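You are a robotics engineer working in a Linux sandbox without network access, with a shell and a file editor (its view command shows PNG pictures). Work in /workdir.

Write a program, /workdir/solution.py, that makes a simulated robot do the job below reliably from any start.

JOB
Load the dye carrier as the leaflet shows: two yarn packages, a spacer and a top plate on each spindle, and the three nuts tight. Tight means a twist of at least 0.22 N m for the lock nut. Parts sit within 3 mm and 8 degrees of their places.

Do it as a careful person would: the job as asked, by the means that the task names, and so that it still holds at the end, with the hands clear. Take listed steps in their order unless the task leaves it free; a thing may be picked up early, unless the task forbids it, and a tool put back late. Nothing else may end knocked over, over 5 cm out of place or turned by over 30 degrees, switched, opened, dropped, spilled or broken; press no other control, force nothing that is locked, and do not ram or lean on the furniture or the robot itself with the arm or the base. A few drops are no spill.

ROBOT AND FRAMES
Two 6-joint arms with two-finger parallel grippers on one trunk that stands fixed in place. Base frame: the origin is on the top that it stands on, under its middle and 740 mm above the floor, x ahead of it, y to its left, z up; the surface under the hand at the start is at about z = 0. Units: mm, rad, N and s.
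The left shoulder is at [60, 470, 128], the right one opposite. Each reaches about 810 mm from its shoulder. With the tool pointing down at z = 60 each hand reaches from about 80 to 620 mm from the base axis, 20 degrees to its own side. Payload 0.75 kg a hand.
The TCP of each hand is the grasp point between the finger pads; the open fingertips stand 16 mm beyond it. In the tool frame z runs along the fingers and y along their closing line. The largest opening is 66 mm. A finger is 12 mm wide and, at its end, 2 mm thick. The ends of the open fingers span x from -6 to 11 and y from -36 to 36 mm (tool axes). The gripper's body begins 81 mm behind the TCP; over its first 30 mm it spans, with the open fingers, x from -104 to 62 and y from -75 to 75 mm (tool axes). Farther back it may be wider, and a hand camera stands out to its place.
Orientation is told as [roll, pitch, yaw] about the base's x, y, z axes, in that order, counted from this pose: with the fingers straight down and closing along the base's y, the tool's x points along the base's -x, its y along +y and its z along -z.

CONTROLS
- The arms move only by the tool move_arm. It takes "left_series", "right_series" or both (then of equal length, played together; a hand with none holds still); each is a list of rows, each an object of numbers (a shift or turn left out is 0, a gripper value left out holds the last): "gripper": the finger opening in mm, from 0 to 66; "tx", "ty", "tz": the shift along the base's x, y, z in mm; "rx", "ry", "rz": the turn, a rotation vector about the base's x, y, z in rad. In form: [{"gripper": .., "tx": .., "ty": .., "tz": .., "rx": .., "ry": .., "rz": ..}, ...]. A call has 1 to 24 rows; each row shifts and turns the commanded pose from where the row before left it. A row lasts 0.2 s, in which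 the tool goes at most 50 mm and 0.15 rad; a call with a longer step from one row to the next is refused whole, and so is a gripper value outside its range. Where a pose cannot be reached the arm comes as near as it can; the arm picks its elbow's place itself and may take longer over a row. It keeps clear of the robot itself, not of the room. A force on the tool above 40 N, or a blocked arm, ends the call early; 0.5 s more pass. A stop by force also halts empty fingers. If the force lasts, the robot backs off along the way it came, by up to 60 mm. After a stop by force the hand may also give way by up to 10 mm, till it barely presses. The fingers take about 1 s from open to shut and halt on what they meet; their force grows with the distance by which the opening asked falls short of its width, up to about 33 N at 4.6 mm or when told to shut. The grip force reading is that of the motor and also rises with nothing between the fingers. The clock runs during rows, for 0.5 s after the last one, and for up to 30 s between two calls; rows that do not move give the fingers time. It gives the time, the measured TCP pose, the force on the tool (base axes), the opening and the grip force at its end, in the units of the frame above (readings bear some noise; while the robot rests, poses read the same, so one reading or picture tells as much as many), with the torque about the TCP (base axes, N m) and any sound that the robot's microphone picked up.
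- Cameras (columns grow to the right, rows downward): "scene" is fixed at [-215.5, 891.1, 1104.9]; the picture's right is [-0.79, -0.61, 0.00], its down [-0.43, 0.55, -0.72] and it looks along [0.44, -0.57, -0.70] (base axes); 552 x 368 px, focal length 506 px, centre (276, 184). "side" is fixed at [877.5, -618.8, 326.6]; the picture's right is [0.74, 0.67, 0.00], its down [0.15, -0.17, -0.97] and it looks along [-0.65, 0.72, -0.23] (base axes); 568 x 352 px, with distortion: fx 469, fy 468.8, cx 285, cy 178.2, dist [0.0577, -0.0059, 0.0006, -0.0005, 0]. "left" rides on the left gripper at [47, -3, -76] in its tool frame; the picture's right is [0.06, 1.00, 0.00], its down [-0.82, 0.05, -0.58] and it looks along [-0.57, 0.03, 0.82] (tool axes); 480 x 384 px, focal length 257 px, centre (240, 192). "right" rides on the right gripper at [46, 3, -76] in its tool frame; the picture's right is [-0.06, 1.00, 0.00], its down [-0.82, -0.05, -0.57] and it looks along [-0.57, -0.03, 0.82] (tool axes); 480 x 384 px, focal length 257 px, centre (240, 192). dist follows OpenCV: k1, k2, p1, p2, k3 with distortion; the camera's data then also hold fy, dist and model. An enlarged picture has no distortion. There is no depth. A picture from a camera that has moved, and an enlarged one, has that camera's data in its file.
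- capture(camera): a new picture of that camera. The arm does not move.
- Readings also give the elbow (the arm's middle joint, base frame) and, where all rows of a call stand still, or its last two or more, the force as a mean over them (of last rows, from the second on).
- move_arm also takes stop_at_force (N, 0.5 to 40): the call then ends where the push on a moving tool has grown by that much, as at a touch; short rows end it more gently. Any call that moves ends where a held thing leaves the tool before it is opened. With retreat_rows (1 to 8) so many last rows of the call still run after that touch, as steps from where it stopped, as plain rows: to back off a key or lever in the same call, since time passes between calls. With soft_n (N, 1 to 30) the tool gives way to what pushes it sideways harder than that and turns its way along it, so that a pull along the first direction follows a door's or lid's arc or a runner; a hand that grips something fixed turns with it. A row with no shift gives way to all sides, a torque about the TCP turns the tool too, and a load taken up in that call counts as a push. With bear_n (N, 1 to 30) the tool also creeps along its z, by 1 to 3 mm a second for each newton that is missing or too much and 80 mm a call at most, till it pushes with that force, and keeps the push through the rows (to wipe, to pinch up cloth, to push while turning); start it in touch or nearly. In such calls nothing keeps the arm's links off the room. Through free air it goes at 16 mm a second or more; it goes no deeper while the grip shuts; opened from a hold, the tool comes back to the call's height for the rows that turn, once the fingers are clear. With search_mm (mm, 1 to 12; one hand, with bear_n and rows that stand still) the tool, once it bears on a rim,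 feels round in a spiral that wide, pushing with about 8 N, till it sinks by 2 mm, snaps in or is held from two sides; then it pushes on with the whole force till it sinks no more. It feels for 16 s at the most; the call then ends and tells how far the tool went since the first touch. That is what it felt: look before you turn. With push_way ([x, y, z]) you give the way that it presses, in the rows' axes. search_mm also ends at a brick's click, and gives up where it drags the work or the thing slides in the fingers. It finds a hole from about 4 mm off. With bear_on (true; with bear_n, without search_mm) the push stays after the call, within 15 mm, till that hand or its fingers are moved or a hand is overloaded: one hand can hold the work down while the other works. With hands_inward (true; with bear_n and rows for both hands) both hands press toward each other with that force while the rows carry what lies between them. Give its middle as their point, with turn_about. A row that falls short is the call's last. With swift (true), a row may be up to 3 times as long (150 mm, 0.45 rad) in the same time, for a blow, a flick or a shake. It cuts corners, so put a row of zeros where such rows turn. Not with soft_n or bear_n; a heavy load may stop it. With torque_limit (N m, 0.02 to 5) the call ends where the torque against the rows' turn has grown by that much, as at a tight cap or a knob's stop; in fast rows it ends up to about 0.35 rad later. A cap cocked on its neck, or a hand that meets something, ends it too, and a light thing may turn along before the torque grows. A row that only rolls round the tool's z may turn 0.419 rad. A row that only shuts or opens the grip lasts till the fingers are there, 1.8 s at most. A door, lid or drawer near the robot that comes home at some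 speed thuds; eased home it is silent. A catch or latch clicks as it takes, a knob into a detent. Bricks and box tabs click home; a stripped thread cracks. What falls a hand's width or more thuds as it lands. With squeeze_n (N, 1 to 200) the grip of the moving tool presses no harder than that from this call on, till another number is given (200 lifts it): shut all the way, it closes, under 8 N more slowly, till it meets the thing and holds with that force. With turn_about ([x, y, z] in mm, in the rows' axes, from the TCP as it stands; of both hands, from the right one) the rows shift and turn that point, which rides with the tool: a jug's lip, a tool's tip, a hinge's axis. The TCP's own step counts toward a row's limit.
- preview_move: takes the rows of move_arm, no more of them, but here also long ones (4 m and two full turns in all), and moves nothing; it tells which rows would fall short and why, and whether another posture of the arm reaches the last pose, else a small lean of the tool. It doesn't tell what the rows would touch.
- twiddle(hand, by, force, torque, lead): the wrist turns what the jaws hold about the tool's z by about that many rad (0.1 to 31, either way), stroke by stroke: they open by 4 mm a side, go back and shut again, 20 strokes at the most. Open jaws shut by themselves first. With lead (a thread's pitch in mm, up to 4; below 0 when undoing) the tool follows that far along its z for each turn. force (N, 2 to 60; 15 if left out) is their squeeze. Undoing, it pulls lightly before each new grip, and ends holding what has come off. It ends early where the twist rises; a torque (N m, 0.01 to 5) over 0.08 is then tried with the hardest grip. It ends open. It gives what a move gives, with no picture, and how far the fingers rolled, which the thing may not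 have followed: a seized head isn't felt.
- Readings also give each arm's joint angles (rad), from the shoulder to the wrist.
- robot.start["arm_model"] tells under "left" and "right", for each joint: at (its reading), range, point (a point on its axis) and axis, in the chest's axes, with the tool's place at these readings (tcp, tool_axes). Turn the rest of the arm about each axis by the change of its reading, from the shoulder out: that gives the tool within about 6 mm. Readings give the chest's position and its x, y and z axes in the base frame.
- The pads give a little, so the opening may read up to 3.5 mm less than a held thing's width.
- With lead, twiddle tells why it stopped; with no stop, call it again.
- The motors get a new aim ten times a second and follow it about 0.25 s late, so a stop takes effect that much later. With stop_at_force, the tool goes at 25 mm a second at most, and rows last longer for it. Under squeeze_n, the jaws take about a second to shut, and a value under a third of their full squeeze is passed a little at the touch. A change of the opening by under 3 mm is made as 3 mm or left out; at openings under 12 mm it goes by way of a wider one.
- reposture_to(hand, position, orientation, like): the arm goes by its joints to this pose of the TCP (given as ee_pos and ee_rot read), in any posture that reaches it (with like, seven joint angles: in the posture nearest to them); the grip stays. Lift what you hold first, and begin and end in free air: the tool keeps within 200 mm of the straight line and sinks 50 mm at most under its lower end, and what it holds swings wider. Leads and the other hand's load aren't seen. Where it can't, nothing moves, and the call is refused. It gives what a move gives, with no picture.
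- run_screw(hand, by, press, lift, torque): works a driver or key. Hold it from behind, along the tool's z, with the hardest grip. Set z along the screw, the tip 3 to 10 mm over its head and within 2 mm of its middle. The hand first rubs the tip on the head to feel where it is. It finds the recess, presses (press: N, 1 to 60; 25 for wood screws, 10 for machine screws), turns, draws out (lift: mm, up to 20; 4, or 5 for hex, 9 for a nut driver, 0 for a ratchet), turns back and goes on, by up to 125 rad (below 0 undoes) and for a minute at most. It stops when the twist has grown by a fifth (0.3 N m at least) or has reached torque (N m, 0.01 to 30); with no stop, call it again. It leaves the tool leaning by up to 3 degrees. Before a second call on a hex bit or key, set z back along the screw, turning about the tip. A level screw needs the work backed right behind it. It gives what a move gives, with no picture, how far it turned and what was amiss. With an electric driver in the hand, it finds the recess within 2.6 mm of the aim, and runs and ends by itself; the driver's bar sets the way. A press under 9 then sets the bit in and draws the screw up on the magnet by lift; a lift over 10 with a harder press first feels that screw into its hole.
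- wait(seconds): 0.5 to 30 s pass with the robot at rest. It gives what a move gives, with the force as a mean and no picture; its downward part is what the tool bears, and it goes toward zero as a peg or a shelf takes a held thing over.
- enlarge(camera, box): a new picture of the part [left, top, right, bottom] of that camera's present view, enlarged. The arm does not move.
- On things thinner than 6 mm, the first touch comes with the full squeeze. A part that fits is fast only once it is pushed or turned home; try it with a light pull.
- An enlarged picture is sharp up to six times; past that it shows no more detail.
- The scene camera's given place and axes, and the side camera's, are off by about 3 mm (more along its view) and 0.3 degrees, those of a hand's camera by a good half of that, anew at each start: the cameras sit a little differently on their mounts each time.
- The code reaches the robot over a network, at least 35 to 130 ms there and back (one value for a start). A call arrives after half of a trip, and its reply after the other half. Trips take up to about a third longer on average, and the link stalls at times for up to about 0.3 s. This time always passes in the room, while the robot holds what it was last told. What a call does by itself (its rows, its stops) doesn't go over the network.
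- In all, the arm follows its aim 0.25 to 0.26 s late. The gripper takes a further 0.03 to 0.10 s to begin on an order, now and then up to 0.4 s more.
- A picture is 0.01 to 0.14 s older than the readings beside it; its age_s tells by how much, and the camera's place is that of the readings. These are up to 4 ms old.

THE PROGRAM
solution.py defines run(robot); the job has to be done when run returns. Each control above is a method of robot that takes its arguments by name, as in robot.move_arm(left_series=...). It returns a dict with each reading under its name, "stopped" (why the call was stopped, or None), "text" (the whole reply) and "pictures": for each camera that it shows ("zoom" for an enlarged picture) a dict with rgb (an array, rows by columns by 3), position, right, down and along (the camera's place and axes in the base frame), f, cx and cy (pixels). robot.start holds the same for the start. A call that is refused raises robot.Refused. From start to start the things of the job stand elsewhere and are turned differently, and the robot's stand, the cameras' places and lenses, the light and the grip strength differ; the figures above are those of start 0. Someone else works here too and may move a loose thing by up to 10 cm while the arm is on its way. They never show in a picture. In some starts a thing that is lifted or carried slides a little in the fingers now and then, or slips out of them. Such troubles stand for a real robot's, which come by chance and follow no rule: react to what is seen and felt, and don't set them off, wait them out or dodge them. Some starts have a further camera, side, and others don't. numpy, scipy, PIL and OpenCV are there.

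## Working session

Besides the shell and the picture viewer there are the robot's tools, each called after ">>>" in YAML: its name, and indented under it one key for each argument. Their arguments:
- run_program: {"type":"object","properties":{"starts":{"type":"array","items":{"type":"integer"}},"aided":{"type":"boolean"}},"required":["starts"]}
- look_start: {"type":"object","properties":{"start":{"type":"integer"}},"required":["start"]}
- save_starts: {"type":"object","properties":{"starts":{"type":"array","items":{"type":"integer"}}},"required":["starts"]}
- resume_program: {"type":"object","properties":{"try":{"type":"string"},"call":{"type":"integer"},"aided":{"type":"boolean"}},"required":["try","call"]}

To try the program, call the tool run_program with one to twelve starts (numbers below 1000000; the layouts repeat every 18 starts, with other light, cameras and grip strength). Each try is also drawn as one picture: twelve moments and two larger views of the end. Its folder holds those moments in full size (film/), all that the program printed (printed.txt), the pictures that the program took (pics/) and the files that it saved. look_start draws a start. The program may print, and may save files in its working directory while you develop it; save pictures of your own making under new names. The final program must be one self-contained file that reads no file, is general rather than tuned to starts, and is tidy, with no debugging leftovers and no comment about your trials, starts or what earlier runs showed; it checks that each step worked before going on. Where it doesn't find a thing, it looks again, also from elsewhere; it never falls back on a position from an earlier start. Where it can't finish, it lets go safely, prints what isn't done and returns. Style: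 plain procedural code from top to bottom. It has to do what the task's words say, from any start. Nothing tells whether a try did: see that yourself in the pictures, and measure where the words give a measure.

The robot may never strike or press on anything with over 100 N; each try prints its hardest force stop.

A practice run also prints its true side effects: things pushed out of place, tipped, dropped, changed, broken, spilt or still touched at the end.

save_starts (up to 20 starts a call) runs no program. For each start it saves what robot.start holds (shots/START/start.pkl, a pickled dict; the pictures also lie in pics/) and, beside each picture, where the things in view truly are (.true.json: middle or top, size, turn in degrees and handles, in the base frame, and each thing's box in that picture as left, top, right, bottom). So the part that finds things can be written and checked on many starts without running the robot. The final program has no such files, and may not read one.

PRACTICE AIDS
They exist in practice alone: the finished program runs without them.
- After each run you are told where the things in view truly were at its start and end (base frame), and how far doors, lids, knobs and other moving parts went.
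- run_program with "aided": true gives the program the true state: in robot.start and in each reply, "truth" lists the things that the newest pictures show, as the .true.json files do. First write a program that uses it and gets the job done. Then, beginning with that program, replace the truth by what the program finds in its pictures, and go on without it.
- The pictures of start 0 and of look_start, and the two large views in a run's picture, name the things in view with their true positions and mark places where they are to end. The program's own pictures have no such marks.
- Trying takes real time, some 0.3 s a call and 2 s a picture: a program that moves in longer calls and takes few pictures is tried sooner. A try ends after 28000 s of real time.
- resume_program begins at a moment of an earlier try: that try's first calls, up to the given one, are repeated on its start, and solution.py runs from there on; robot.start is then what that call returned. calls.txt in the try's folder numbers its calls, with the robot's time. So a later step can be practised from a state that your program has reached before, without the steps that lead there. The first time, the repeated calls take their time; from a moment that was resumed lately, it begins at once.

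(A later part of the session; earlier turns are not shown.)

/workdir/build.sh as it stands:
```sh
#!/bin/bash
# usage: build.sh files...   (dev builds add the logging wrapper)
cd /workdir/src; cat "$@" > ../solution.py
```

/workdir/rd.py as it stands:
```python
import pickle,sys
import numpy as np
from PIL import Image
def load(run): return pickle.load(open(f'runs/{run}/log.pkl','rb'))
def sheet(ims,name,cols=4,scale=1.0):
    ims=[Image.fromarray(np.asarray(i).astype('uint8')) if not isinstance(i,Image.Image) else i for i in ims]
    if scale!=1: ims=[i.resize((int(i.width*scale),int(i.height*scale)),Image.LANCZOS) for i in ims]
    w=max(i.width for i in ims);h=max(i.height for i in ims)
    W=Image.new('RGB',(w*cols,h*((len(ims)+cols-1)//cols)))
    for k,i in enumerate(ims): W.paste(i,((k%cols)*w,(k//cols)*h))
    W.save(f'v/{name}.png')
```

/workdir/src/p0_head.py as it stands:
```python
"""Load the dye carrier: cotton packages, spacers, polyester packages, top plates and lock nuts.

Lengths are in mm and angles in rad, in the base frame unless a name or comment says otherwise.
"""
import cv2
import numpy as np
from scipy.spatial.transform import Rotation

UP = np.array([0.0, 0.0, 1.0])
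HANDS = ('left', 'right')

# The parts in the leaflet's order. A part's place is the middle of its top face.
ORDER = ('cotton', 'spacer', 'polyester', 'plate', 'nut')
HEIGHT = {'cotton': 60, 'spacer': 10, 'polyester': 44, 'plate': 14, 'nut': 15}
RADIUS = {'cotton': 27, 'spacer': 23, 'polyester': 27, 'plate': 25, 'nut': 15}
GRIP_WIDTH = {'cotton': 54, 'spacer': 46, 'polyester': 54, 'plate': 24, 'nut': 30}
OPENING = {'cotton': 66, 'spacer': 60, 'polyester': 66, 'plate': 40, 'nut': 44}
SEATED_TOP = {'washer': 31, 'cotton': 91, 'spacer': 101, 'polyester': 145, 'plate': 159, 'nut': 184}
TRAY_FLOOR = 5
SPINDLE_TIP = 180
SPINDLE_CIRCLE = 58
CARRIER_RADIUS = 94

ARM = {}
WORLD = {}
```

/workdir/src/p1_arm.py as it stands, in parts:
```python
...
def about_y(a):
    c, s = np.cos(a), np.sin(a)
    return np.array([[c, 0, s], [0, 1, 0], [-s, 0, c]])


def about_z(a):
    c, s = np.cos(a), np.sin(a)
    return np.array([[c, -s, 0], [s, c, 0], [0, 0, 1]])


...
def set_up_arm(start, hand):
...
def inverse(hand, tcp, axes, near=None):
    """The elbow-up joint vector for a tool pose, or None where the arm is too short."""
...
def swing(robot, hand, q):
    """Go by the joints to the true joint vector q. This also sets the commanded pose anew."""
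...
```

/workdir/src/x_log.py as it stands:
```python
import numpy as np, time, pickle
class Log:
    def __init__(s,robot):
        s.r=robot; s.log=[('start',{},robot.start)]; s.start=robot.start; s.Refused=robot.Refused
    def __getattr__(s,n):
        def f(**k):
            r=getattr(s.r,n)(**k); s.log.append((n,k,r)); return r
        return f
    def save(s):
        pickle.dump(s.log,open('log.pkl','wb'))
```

View /workdir/v/s18.png

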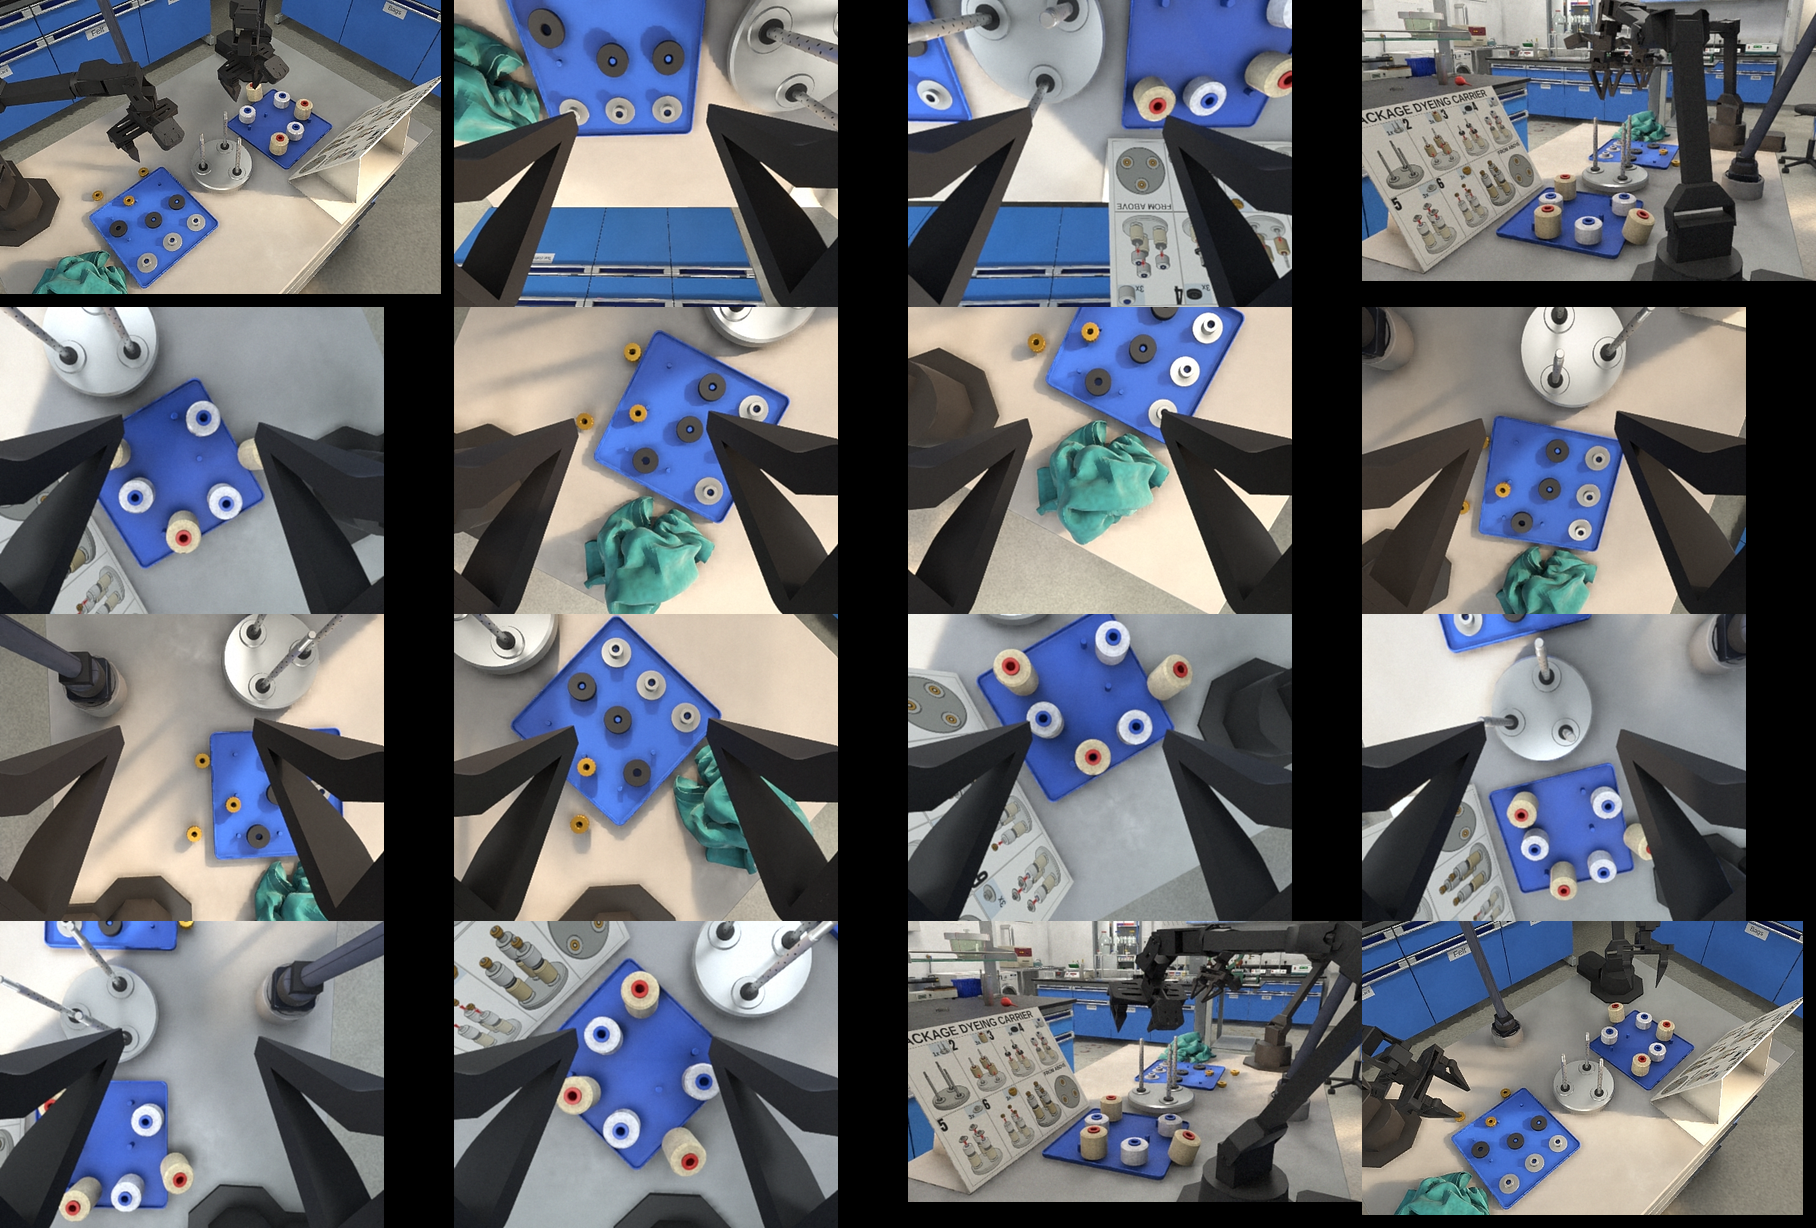

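```bash
cd /workdir; cat > src/x_survey.py <<'E'
SURVEY = [(210, 320, 260, 0, -15), (290, 270, 290, -60, -35), (360, 390, 290, -60, -35),
          (310, 90, 320, -75, -25), (160, 150, 320, -90, -35), (310, 290, 260, -135, -35)]
def survey_joints(hand,x,y,z,heading,tilt):
    side=np.sign(ARM[hand]['shoulder'][1])
    return inverse(hand,np.array([x,side*y,z],float),about_z(-side*np.radians(heading))@about_y(np.pi-np.radians(tilt)))
def run(robot):
    robot=Log(robot)
    try:
        for h in HANDS: set_up_arm(robot.start,h)
        for h,poses in (('left',SURVEY[:1]),('right',SURVEY),('left',SURVEY[1:])):
            for p in poses:
                q=survey_joints(h,*p)
                try: r=swing(robot,h,q)
                except robot.Refused as e: print('refused',h,p,e);continue
                robot.capture(camera=h)
                if r['stopped']: print(r['stopped'])
    finally: robot.save()
E
./build.sh p0_head.py p1_arm.py p2_plan.py x_log.py x_survey.py; python3 -c "import solution"
```

```text
(no output)
```

>>> run_program:
  starts: [19,20,21,22,23,25,26,28]
  aided: true

```text
start 19: the program ran to its end; ended at 19 s after 24 calls; force stops 0; side effects: none; picture: runs/012_start19/film.png
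truly, at the start (base frame, mm): dye carrier middle [324.0, 47.0, 90.0], turned -98.0 degrees; cotton package middle [394.0, 389.0, 35.0], turned -88.0 degrees; spacer middle [335.0, -130.0, 10.0], turned -90.0 degrees; polyester package middle [238.0, 391.0, 27.0], turned 87.0 degrees; top plate middle [417.0, -130.0, 12.0], turned -90.0 degrees; cotton package middle [277.0, 301.0, 35.0], turned -88.0 degrees; spacer middle [335.0, -210.0, 10.0], turned -90.0 degrees; polyester package middle [397.0, 306.0, 27.0], turned -88.0 degrees; top plate middle [417.0, -210.0, 12.0], turned -90.0 degrees; cotton package middle [400.0, 223.0, 35.0], turned -88.0 degrees; spacer middle [335.0, -290.0, 10.0], turned -90.0 degrees; polyester package middle [280.0, 219.0, 27.0], turned -88.0 degrees; top plate middle [417.0, -290.0, 12.0], turned -90.0 degrees; lock nut middle [236.0, -150.0, 13.0], turned 2.0 degrees; lock nut middle [243.0, -228.0, 13.0], turned 134.0 degrees; lock nut middle [166.0, -277.0, 8.0], turned 82.0 degrees
truly, at the end (base frame, mm): dye carrier middle [324.0, 47.0, 90.0], turned -98.0 degrees; cotton package middle [394.0, 389.0, 35.0], turned -88.0 degrees; spacer middle [335.0, -130.0, 10.0], turned -90.0 degrees; polyester package middle [238.0, 391.0, 27.0], turned 87.0 degrees; top plate middle [417.0, -130.0, 12.0], turned -90.0 degrees; cotton package middle [277.0, 301.0, 35.0], turned -88.0 degrees; spacer middle [335.0, -210.0, 10.0], turned -90.0 degrees; polyester package middle [397.0, 306.0, 27.0], turned -88.0 degrees; top plate middle [417.0, -210.0, 12.0], turned -90.0 degrees; cotton package middle [400.0, 223.0, 35.0], turned -88.0 degrees; spacer middle [335.0, -290.0, 10.0], turned -90.0 degrees; polyester package middle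 [280.0, 219.0, 27.0], turned -88.0 degrees; top plate middle [417.0, -290.0, 12.0], turned -90.0 degrees; lock nut middle [236.0, -150.0, 13.0], turned 2.0 degrees; lock nut middle [243.0, -228.0, 13.0], turned 134.0 degrees; lock nut middle [166.0, -277.0, 8.0], turned 82.0 degrees

start 20: the program ran to its end; ended at 20 s after 24 calls; force stops 0; side effects: none; picture: runs/012_start20/film.png
truly, at the start (base frame, mm): dye carrier middle [302.0, 82.0, 90.0], turned -91.0 degrees; cotton package middle [424.0, 458.0, 36.0], turned -140.0 degrees; spacer middle [345.0, -80.0, 10.0], turned -92.0 degrees; polyester package middle [269.0, 451.0, 27.0], turned -93.0 degrees; top plate middle [427.0, -83.0, 12.0], turned -92.0 degrees; cotton package middle [214.0, 355.0, 36.0], turned 153.0 degrees; spacer middle [342.0, -160.0, 10.0], turned -92.0 degrees; polyester package middle [383.0, 360.0, 27.0], turned -93.0 degrees; top plate middle [424.0, -163.0, 12.0], turned -92.0 degrees; cotton package middle [413.0, 280.0, 35.0], turned -96.0 degrees; spacer middle [320.0, -221.0, 10.0], turned -93.0 degrees; polyester package middle [230.0, 269.0, 28.0], turned -172.0 degrees; top plate middle [422.0, -243.0, 12.0], turned -92.0 degrees; lock nut middle [204.0, -58.0, 10.0], turned -9.0 degrees; lock nut middle [227.0, -145.0, 13.0], turned 13.0 degrees; lock nut middle [240.0, -199.0, 13.0], turned -91.0 degrees
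truly, at the end (base frame, mm): dye carrier middle [302.0, 82.0, 90.0], turned -91.0 degrees; cotton package middle [424.0, 458.0, 36.0], turned -140.0 degrees; spacer middle [345.0, -80.0, 10.0], turned -92.0 degrees; polyester package middle [269.0, 451.0, 27.0], turned -93.0 degrees; top plate middle [427.0, -83.0, 12.0], turned -92.0 degrees; cotton package middle [214.0, 355.0, 36.0], turned 153.0 degrees; spacer middle [342.0, -160.0, 10.0], turned -92.0 degrees; polyester package middle [383.0, 360.0, 27.0], turned -93.0 degrees; top plate middle [424.0, -163.0, 12.0], turned -92.0 degrees; cotton package middle [413.0, 280.0, 35.0], turned -96.0 degrees; spacer middle [320.0, -221.0, 10.0], turned -93.0 degrees; polyester package middle [230.0, 269.0, 28.0], turned -172.0 degrees; top plate middle [422.0, -243.0, 12.0], turned -92.0 degrees; lock nut middle [204.0, -58.0, 10.0], turned -9.0 degrees; lock nut middle [227.0, -145.0, 13.0], turned 13.0 degrees; lock nut middle [240.0, -199.0, 13.0], turned -91.0 degrees

start 21: the program ran to its end; ended at 18 s after 24 calls; force stops 0; side effects: none; picture: runs/012_start21/film.png
truly, at the start (base frame, mm): dye carrier middle [328.0, 51.0, 90.0], turned -89.0 degrees; cotton package middle [441.0, 402.0, 36.0], turned 0.0 degrees; spacer middle [335.0, -130.0, 10.0], turned -90.0 degrees; polyester package middle [284.0, 458.0, 22.0], turned -14.0 degrees; top plate middle [417.0, -130.0, 12.0], turned -90.0 degrees; cotton package middle [280.0, 298.0, 35.0], turned -89.0 degrees; spacer middle [335.0, -210.0, 10.0], turned -90.0 degrees; polyester package middle [369.0, 353.0, 27.0], turned -82.0 degrees; top plate middle [417.0, -210.0, 12.0], turned -90.0 degrees; cotton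 package middle [401.0, 216.0, 35.0], turned -89.0 degrees; spacer middle [289.0, -282.0, 10.0], turned 35.0 degrees; polyester package middle [281.0, 215.0, 27.0], turned -89.0 degrees; top plate middle [417.0, -290.0, 12.0], turned -90.0 degrees; lock nut middle [253.0, -130.0, 13.0], turned -90.0 degrees; lock nut middle [253.0, -210.0, 13.0], turned -90.0 degrees; lock nut middle [181.0, -383.0, 8.0], turned -88.0 degrees
truly, at the end (base frame, mm): dye carrier middle [328.0, 51.0, 90.0], turned -89.0 degrees; cotton package middle [441.0, 402.0, 36.0], turned 0.0 degrees; spacer middle [335.0, -130.0, 10.0], turned -90.0 degrees; polyester package middle [284.0, 458.0, 22.0], turned -14.0 degrees; top plate middle [417.0, -130.0, 12.0], turned -90.0 degrees; cotton package middle [280.0, 298.0, 35.0], turned -89.0 degrees; spacer middle [335.0, -210.0, 10.0], turned -90.0 degrees; polyester package middle [369.0, 353.0, 27.0], turned -82.0 degrees; top plate middle [417.0, -210.0, 12.0], turned -90.0 degrees; cotton package middle [401.0, 216.0, 35.0], turned -89.0 degrees; spacer middle [289.0, -282.0, 10.0], turned 35.0 degrees; polyester package middle [281.0, 215.0, 27.0], turned -89.0 degrees; top plate middle [417.0, -290.0, 12.0], turned -90.0 degrees; lock nut middle [253.0, -130.0, 13.0], turned -90.0 degrees; lock nut middle [253.0, -210.0, 13.0], turned -90.0 degrees; lock nut middle [181.0, -383.0, 8.0], turned -88.0 degrees

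start 22: the program ran to its end; ended at 20 s after 24 calls; force stops 0; side effects: none; picture: runs/012_start22/film.png
truly, at the start (base frame, mm): dye carrier middle [329.0, -19.0, 90.0], turned -2.0 degrees; cotton package middle [386.0, 319.0, 35.0], turned 73.0 degrees; spacer middle [285.0, -180.0, 10.0], turned -90.0 degrees; polyester package middle [207.0, 399.0, 24.0], turned -173.0 degrees; top plate middle [367.0, -180.0, 12.0], turned -90.0 degrees; cotton package middle [218.0, 299.0, 35.0], turned -120.0 degrees; spacer middle [285.0, -260.0, 10.0], turned -90.0 degrees; polyester package middle [339.0, 238.0, 27.0], turned -96.0 degrees; top plate middle [367.0, -260.0, 12.0], turned -90.0 degrees; cotton package middle [289.0, 155.0, 35.0], turned 89.0 degrees; spacer middle [285.0, -340.0, 10.0], turned -90.0 degrees; polyester package middle [164.0, 157.0, 28.0], turned -79.0 degrees; top plate middle [367.0, -340.0, 12.0], turned -90.0 degrees; lock nut middle [189.0, -148.0, 13.0], turned -12.0 degrees; lock nut middle [225.0, -244.0, 13.0], turned -5.0 degrees; lock nut middle [192.0, -310.0, 13.0], turned -31.0 degrees
truly, at the end (base frame, mm): dye carrier middle [329.0, -19.0, 90.0], turned -2.0 degrees; cotton package middle [386.0, 319.0, 35.0], turned 73.0 degrees; spacer middle [285.0, -180.0, 10.0], turned -90.0 degrees; polyester package middle [207.0, 399.0, 24.0], turned -173.0 degrees; top plate middle [367.0, -180.0, 12.0], turned -90.0 degrees; cotton package middle [218.0, 299.0, 35.0], turned -120.0 degrees; spacer middle [285.0, -260.0, 10.0], turned -90.0 degrees; polyester package middle [339.0, 238.0, 27.0], turned -96.0 degrees; top plate middle [367.0, -260.0, 12.0], turned -90.0 degrees; cotton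 package middle [289.0, 155.0, 35.0], turned 89.0 degrees; spacer middle [285.0, -340.0, 10.0], turned -90.0 degrees; polyester package middle [164.0, 157.0, 28.0], turned -79.0 degrees; top plate middle [367.0, -340.0, 12.0], turned -90.0 degrees; lock nut middle [189.0, -148.0, 13.0], turned -12.0 degrees; lock nut middle [225.0, -244.0, 13.0], turned -5.0 degrees; lock nut middle [192.0, -310.0, 13.0], turned -31.0 degrees

start 23: the program ran to its end; ended at 19 s after 24 calls; force stops 0; side effects: none; picture: runs/012_start23/film.png
truly, at the start (base frame, mm): dye carrier middle [412.0, -5.0, 90.0], turned -100.0 degrees; cotton package middle [410.0, 372.0, 36.0], turned -37.0 degrees; spacer middle [385.0, -180.0, 10.0], turned -90.0 degrees; polyester package middle [236.0, 387.0, 24.0], turned 133.0 degrees; top plate middle [467.0, -180.0, 12.0], turned -90.0 degrees; cotton package middle [237.0, 274.0, 32.0], turned 32.0 degrees; spacer middle [385.0, -260.0, 10.0], turned -90.0 degrees; polyester package middle [450.0, 267.0, 27.0], turned -92.0 degrees; top plate middle [467.0, -260.0, 12.0], turned -90.0 degrees; cotton package middle [406.0, 197.0, 35.0], turned 83.0 degrees; spacer middle [354.0, -354.0, 10.0], turned 127.0 degrees; polyester package middle [486.0, 179.0, 27.0], turned -2.0 degrees; top plate middle [467.0, -340.0, 12.0], turned -90.0 degrees; lock nut middle [243.0, -256.0, 10.0], turned -149.0 degrees; lock nut middle [326.0, -163.0, 13.0], turned -11.0 degrees; lock nut middle [196.0, -399.0, 8.0], turned -141.0 degrees
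truly, at the end (base frame, mm): dye carrier middle [412.0, -5.0, 90.0], turned -100.0 degrees; cotton package middle [410.0, 372.0, 36.0], turned -37.0 degrees; spacer middle [385.0, -180.0, 10.0], turned -90.0 degrees; polyester package middle [236.0, 387.0, 24.0], turned 133.0 degrees; top plate middle [467.0, -180.0, 12.0], turned -90.0 degrees; cotton package middle [237.0, 274.0, 32.0], turned 32.0 degrees; spacer middle [385.0, -260.0, 10.0], turned -90.0 degrees; polyester package middle [450.0, 267.0, 27.0], turned -92.0 degrees; top plate middle [467.0, -260.0, 12.0], turned -90.0 degrees; cotton package middle [406.0, 197.0, 35.0], turned 83.0 degrees; spacer middle [354.0, -354.0, 10.0], turned 127.0 degrees; polyester package middle [486.0, 179.0, 27.0], turned -2.0 degrees; top plate middle [467.0, -340.0, 12.0], turned -90.0 degrees; lock nut middle [243.0, -256.0, 10.0], turned -149.0 degrees; lock nut middle [326.0, -163.0, 13.0], turned -11.0 degrees; lock nut middle [196.0, -399.0, 8.0], turned -141.0 degrees

start 25: the program ran to its end; ended at 20 s after 24 calls; force stops 0; side effects: none; picture: runs/012_start25/film.png
truly, at the start (base frame, mm): dye carrier middle [353.0, -46.0, 90.0], turned 173.0 degrees; cotton package middle [445.0, 283.0, 35.0], turned -90.0 degrees; spacer middle [385.0, -230.0, 10.0], turned -90.0 degrees; polyester package middle [208.0, 264.0, 22.0], turned 82.0 degrees; top plate middle [467.0, -230.0, 12.0], turned -90.0 degrees; cotton package middle [347.0, 225.0, 35.0], turned -139.0 degrees; spacer middle [385.0, -310.0, 10.0], turned -90.0 degrees; polyester package middle [445.0, 200.0, 27.0], turned -90.0 degrees; top plate middle [467.0, -310.0, 12.0], turned -90.0 degrees; cotton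 package middle [445.0, 117.0, 35.0], turned -90.0 degrees; spacer middle [385.0, -390.0, 10.0], turned -90.0 degrees; polyester package middle [281.0, 121.0, 28.0], turned 79.0 degrees; top plate middle [467.0, -390.0, 12.0], turned -90.0 degrees; lock nut middle [321.0, -201.0, 13.0], turned -33.0 degrees; lock nut middle [304.0, -275.0, 13.0], turned 152.0 degrees; lock nut middle [192.0, -370.0, 8.0], turned 105.0 degrees
truly, at the end (base frame, mm): dye carrier middle [353.0, -46.0, 90.0], turned 173.0 degrees; cotton package middle [445.0, 283.0, 35.0], turned -90.0 degrees; spacer middle [385.0, -230.0, 10.0], turned -90.0 degrees; polyester package middle [208.0, 264.0, 22.0], turned 82.0 degrees; top plate middle [467.0, -230.0, 12.0], turned -90.0 degrees; cotton package middle [347.0, 225.0, 35.0], turned -139.0 degrees; spacer middle [385.0, -310.0, 10.0], turned -90.0 degrees; polyester package middle [445.0, 200.0, 27.0], turned -90.0 degrees; top plate middle [467.0, -310.0, 12.0], turned -90.0 degrees; cotton package middle [445.0, 117.0, 35.0], turned -90.0 degrees; spacer middle [385.0, -390.0, 10.0], turned -90.0 degrees; polyester package middle [281.0, 121.0, 28.0], turned 79.0 degrees; top plate middle [467.0, -390.0, 12.0], turned -90.0 degrees; lock nut middle [321.0, -201.0, 13.0], turned -33.0 degrees; lock nut middle [304.0, -275.0, 13.0], turned 152.0 degrees; lock nut middle [192.0, -370.0, 8.0], turned 105.0 degrees

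start 26: the program ran to its end; ended at 20 s after 24 calls; force stops 0; side effects: none; picture: runs/012_start26/film.png
truly, at the start (base frame, mm): dye carrier middle [262.0, -9.0, 90.0], turned -90.0 degrees; cotton package middle [338.0, 351.0, 35.0], turned -87.0 degrees; spacer middle [290.0, -177.0, 10.0], turned -88.0 degrees; polyester package middle [215.0, 403.0, 25.0], turned 142.0 degrees; top plate middle [372.0, -174.0, 12.0], turned -88.0 degrees; cotton package middle [239.0, 306.0, 35.0], turned 144.0 degrees; spacer middle [312.0, -238.0, 10.0], turned 94.0 degrees; polyester package middle [343.0, 268.0, 27.0], turned -87.0 degrees; top plate middle [374.0, -254.0, 12.0], turned -88.0 degrees; cotton package middle [385.0, 189.0, 35.0], turned 160.0 degrees; spacer middle [295.0, -337.0, 10.0], turned -88.0 degrees; polyester package middle [189.0, 158.0, 28.0], turned 92.0 degrees; top plate middle [377.0, -334.0, 12.0], turned -88.0 degrees; lock nut middle [185.0, -164.0, 13.0], turned -141.0 degrees; lock nut middle [141.0, -253.0, 8.0], turned -78.0 degrees; lock nut middle [184.0, -314.0, 13.0], turned 137.0 degrees
truly, at the end (base frame, mm): dye carrier middle [262.0, -9.0, 90.0], turned -90.0 degrees; cotton package middle [338.0, 351.0, 35.0], turned -87.0 degrees; spacer middle [290.0, -177.0, 10.0], turned -88.0 degrees; polyester package middle [215.0, 403.0, 25.0], turned 142.0 degrees; top plate middle [372.0, -174.0, 12.0], turned -88.0 degrees; cotton package middle [239.0, 306.0, 35.0], turned 144.0 degrees; spacer middle [312.0, -238.0, 10.0], turned 94.0 degrees; polyester package middle [343.0, 268.0, 27.0], turned -87.0 degrees; top plate middle [374.0, -254.0, 12.0], turned -88.0 degrees; cotton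 package middle [385.0, 189.0, 35.0], turned 160.0 degrees; spacer middle [295.0, -337.0, 10.0], turned -88.0 degrees; polyester package middle [189.0, 158.0, 28.0], turned 92.0 degrees; top plate middle [377.0, -334.0, 12.0], turned -88.0 degrees; lock nut middle [185.0, -164.0, 13.0], turned -141.0 degrees; lock nut middle [141.0, -253.0, 8.0], turned -78.0 degrees; lock nut middle [184.0, -314.0, 13.0], turned 137.0 degrees

start 28: the program ran to its end; ended at 21 s after 24 calls; force stops 0; side effects: none; picture: runs/012_start28/film.png
truly, at the start (base frame, mm): dye carrier middle [325.0, 45.0, 90.0], turned -90.0 degrees; cotton package middle [320.0, 293.0, 35.0], turned -152.0 degrees; spacer middle [335.0, -130.0, 10.0], turned -90.0 degrees; polyester package middle [275.0, 383.0, 27.0], turned -90.0 degrees; top plate middle [417.0, -130.0, 12.0], turned -90.0 degrees; cotton package middle [184.0, 351.0, 32.0], turned -57.0 degrees; spacer middle [335.0, -210.0, 10.0], turned -90.0 degrees; polyester package middle [428.0, 303.0, 27.0], turned 95.0 degrees; top plate middle [417.0, -210.0, 12.0], turned -90.0 degrees; cotton package middle [395.0, 217.0, 35.0], turned -90.0 degrees; spacer middle [335.0, -290.0, 10.0], turned -90.0 degrees; polyester package middle [247.0, 195.0, 28.0], turned 169.0 degrees; top plate middle [417.0, -290.0, 12.0], turned -90.0 degrees; lock nut middle [264.0, -243.0, 13.0], turned 52.0 degrees; lock nut middle [194.0, -212.0, 10.0], turned 118.0 degrees; lock nut middle [130.0, -337.0, 8.0], turned 173.0 degrees
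truly, at the end (base frame, mm): dye carrier middle [325.0, 45.0, 90.0], turned -90.0 degrees; cotton package middle [320.0, 293.0, 35.0], turned -152.0 degrees; spacer middle [335.0, -130.0, 10.0], turned -90.0 degrees; polyester package middle [275.0, 383.0, 27.0], turned -90.0 degrees; top plate middle [417.0, -130.0, 12.0], turned -90.0 degrees; cotton package middle [184.0, 351.0, 32.0], turned -57.0 degrees; spacer middle [335.0, -210.0, 10.0], turned -90.0 degrees; polyester package middle [428.0, 303.0, 27.0], turned 95.0 degrees; top plate middle [417.0, -210.0, 12.0], turned -90.0 degrees; cotton package middle [395.0, 217.0, 35.0], turned -90.0 degrees; spacer middle [335.0, -290.0, 10.0], turned -90.0 degrees; polyester package middle [247.0, 195.0, 28.0], turned 169.0 degrees; top plate middle [417.0, -290.0, 12.0], turned -90.0 degrees; lock nut middle [264.0, -243.0, 13.0], turned 52.0 degrees; lock nut middle [194.0, -212.0, 10.0], turned 118.0 degrees; lock nut middle [130.0, -337.0, 8.0], turned 173.0 degrees
```

```bash
cd /workdir; cat runs/012_*/printed.txt | head; cat > /tmp/s.py <<'E'
from rd import *
ims=[]
for s in (19,20,21,22,23,25,26,28):
    L=load(f'012_start{s}')
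    C=[r['pictures'][k['camera']] for n,k,r in L if n=='capture']
    print(s,len(C),[ (c['f'],c['rgb'].shape,c.get('dist')) for c in (C[0],C[1])], C[0].keys())
    ims+=[C[4]['rgb'],C[9]['rgb']]
sheet(ims,'s',4,1)
print(L[0][2]['truth'][:3])
E
PYTHONPATH=/workdir python3 /tmp/s.py
```

```text
19 12 [(257.0, (384, 480, 3), None), (257.0, (384, 480, 3), None)] dict_keys(['position', 'right', 'down', 'along', 'f', 'cx', 'cy', 'age_s', 'rgb'])
20 12 [(257.0, (384, 480, 3), None), (257.0, (384, 480, 3), None)] dict_keys(['position', 'right', 'down', 'along', 'f', 'cx', 'cy', 'age_s', 'rgb'])
21 12 [(257.0, (384, 480, 3), None), (257.0, (384, 480, 3), None)] dict_keys(['position', 'right', 'down', 'along', 'f', 'cx', 'cy', 'age_s', 'rgb'])
22 12 [(257.0, (384, 480, 3), None), (257.0, (384, 480, 3), None)] dict_keys(['position', 'right', 'down', 'along', 'f', 'cx', 'cy', 'age_s', 'rgb'])
23 12 [(257.0, (384, 480, 3), None), (257.0, (384, 480, 3), None)] dict_keys(['position', 'right', 'down', 'along', 'f', 'cx', 'cy', 'age_s', 'rgb'])
25 12 [(257.0, (384, 480, 3), None), (257.0, (384, 480, 3), None)] dict_keys(['position', 'right', 'down', 'along', 'f', 'cx', 'cy', 'age_s', 'rgb'])
26 12 [(257.0, (384, 480, 3), None), (257.0, (384, 480, 3), None)] dict_keys(['position', 'right', 'down', 'along', 'f', 'cx', 'cy', 'age_s', 'rgb'])
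28 12 [(257.0, (384, 480, 3), None), (257.0, (384, 480, 3), None)] dict_keys(['position', 'right', 'down', 'along', 'f', 'cx', 'cy', 'age_s', 'rgb'])
[{'name': 'dye carrier', 'centre': [325.0, 45.0, 90.0], 'size': [188.0, 188.0, 180.0], 'yaw': -90.0, 'tilt': 0, 'foot_top_z': [0.0, 180.0]}, {'name': 'cotton package', 'centre': [320.0, 293.0, 35.0], 'size': [54.0, 54.0, 60.0], 'yaw': -152.0, 'tilt': 0, 'foot_top_z': [5.0, 65.0]}, {'name': 'spacer', 'centre': [335.0, -130.0, 10.0], 'size': [46.0, 46.0, 10.0], 'yaw': -90.0, 'tilt': 0, 'foot_top_z': [5.0, 15.0]}]
```

View /workdir/v/s.png

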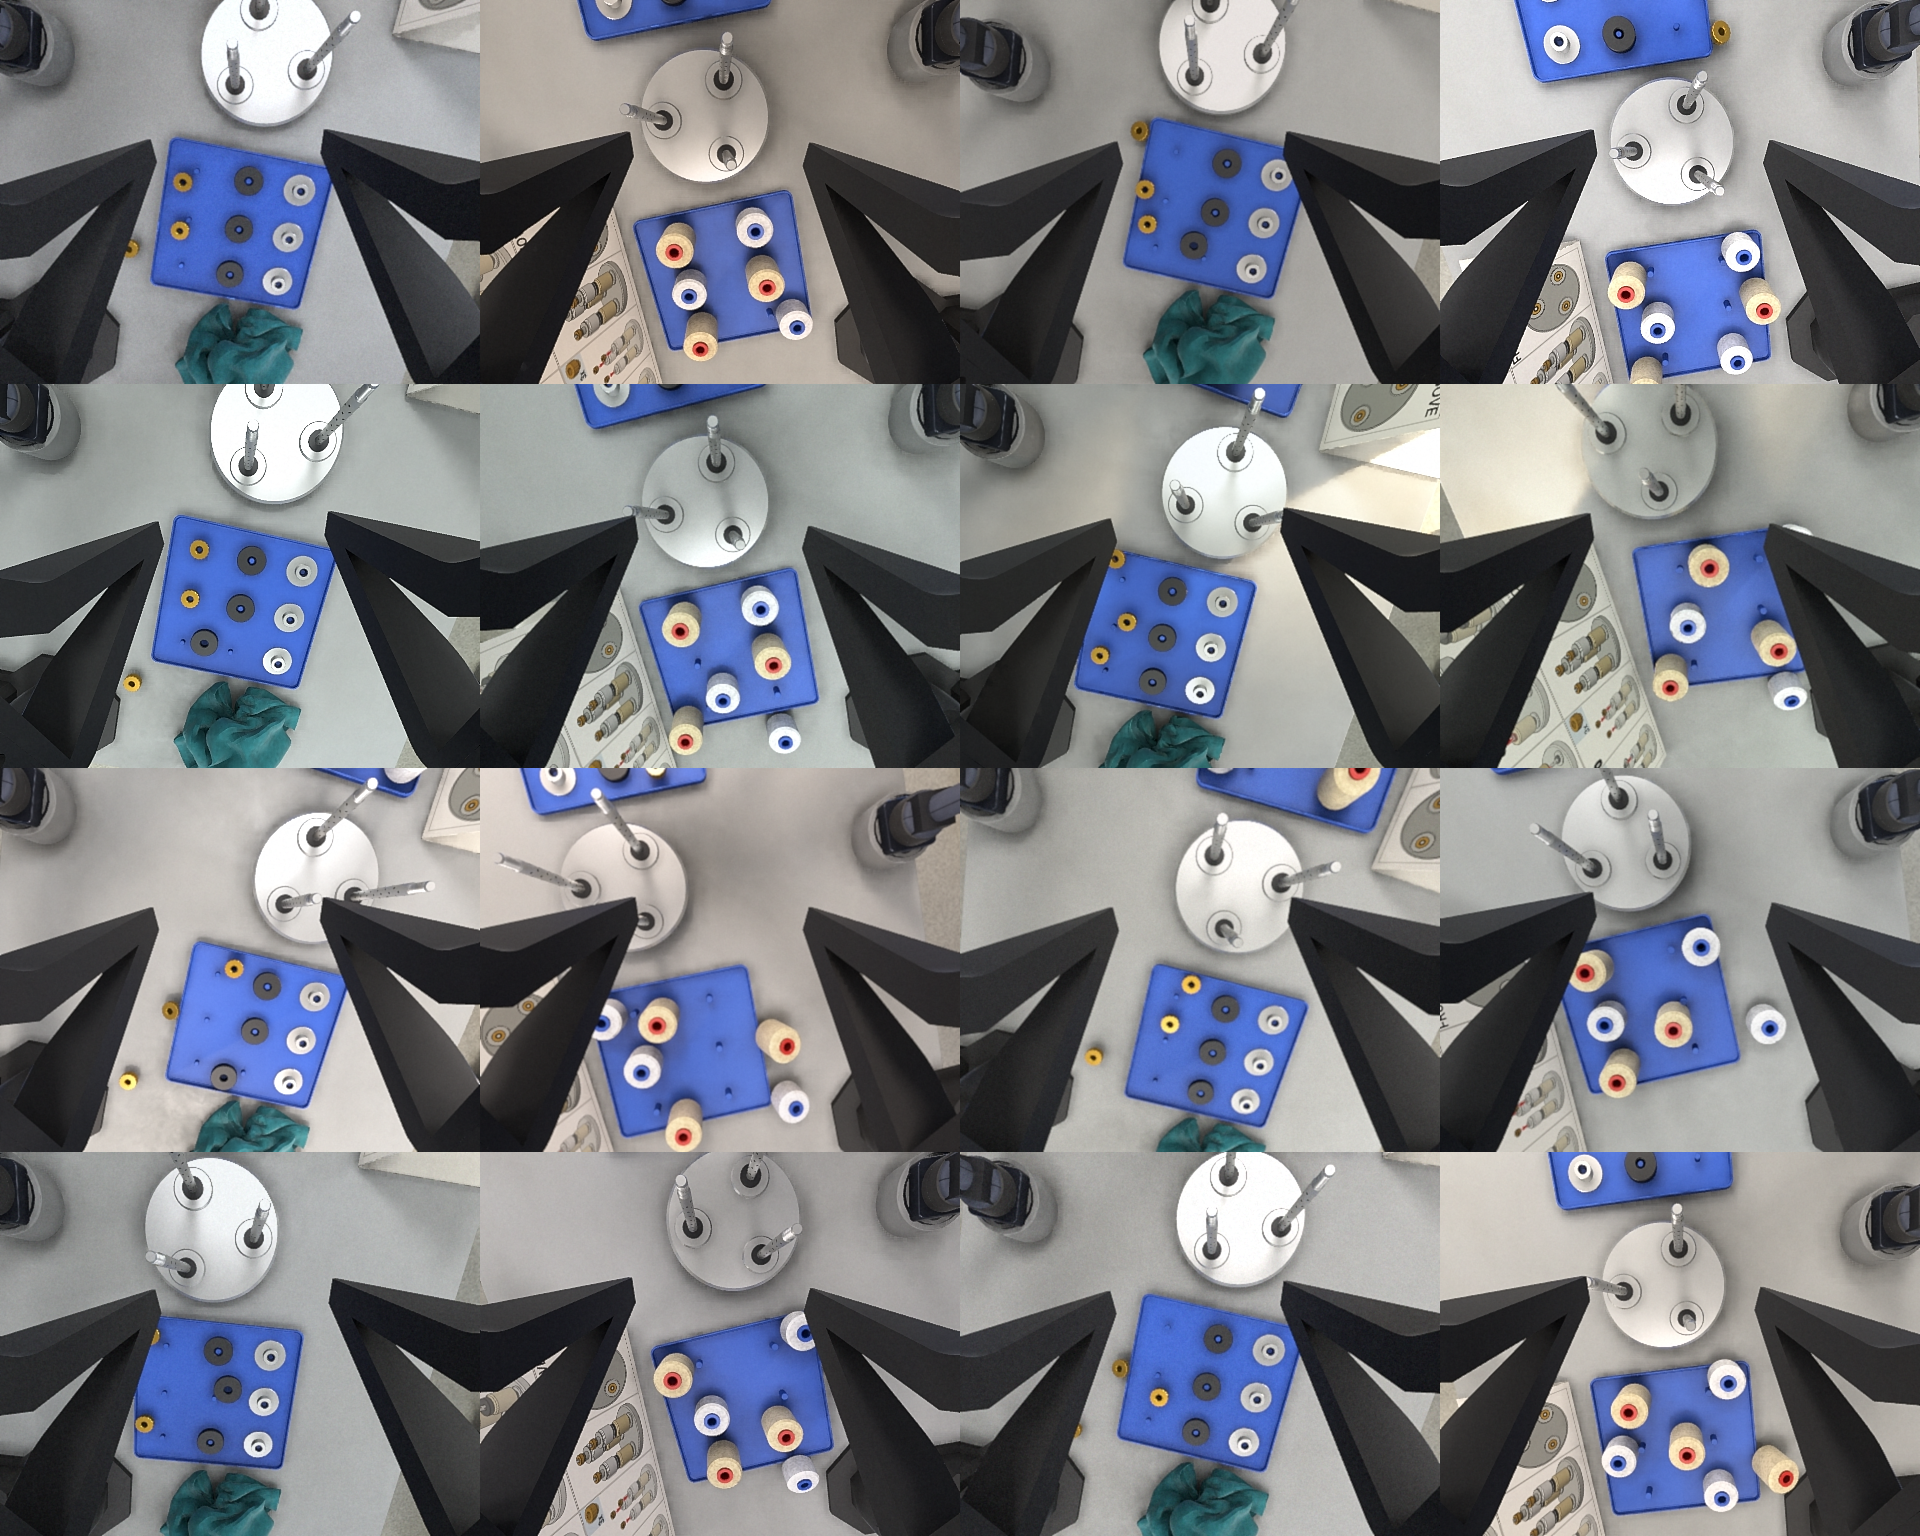

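```bash
cd /workdir; cat > /tmp/s.py <<'E'
from rd import *
L=load('009_start6')
P=[(i,n,list(r['pictures'].values())[0]) for i,(n,k,r) in enumerate(L) if n in('capture','enlarge')]
Z=[j for j,p in enumerate(P) if p[1]=='enlarge']
print(len(P),Z,[P[j][0] for j in Z])
ims=[]
st=[0]+[z+3 for z in Z]
for t in (0,3,6,9,12):
    for j in (st[t],st[t]+1,Z[t]-1,Z[t],Z[t]+2): ims.append(P[j][2]['rgb'])
sheet(ims,'s',5,.8)
print({k:v for k,v in P[Z[0]][2].items() if k!='rgb'},P[Z[0]][2]['rgb'].shape)
print([ (n,list(r.get('pictures',{}))) for n,k,r in L[:12]])
E
PYTHONPATH=/workdir python3 /tmp/s.py
```

```text
134 [7, 17, 25, 33, 42, 51, 59, 67, 76, 86, 94, 103, 111, 121, 131] [20, 44, 65, 88, 112, 134, 157, 177, 201, 228, 249, 271, 294, 318, 343]
{'position': array([334.1, 146.9, 319.8]), 'right': array([-0.5731, -0.8195,  0.0056]), 'down': array([-0.8097,  0.5673,  0.1507]), 'along': array([-0.1268,  0.0818, -0.9886]), 'f': 1028.0, 'cx': 240.0, 'cy': 308.0, 'age_s': 0.042} (384, 480, 3)
[('start', ['scene', 'right', 'left', 'side']), ('reposture_to', []), ('reposture_to', []), ('reposture_to', []), ('capture', ['left']), ('move_arm', []), ('capture', ['left']), ('move_arm', []), ('move_arm', []), ('move_arm', []), ('capture', ['left']), ('reposture_to', [])]
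```

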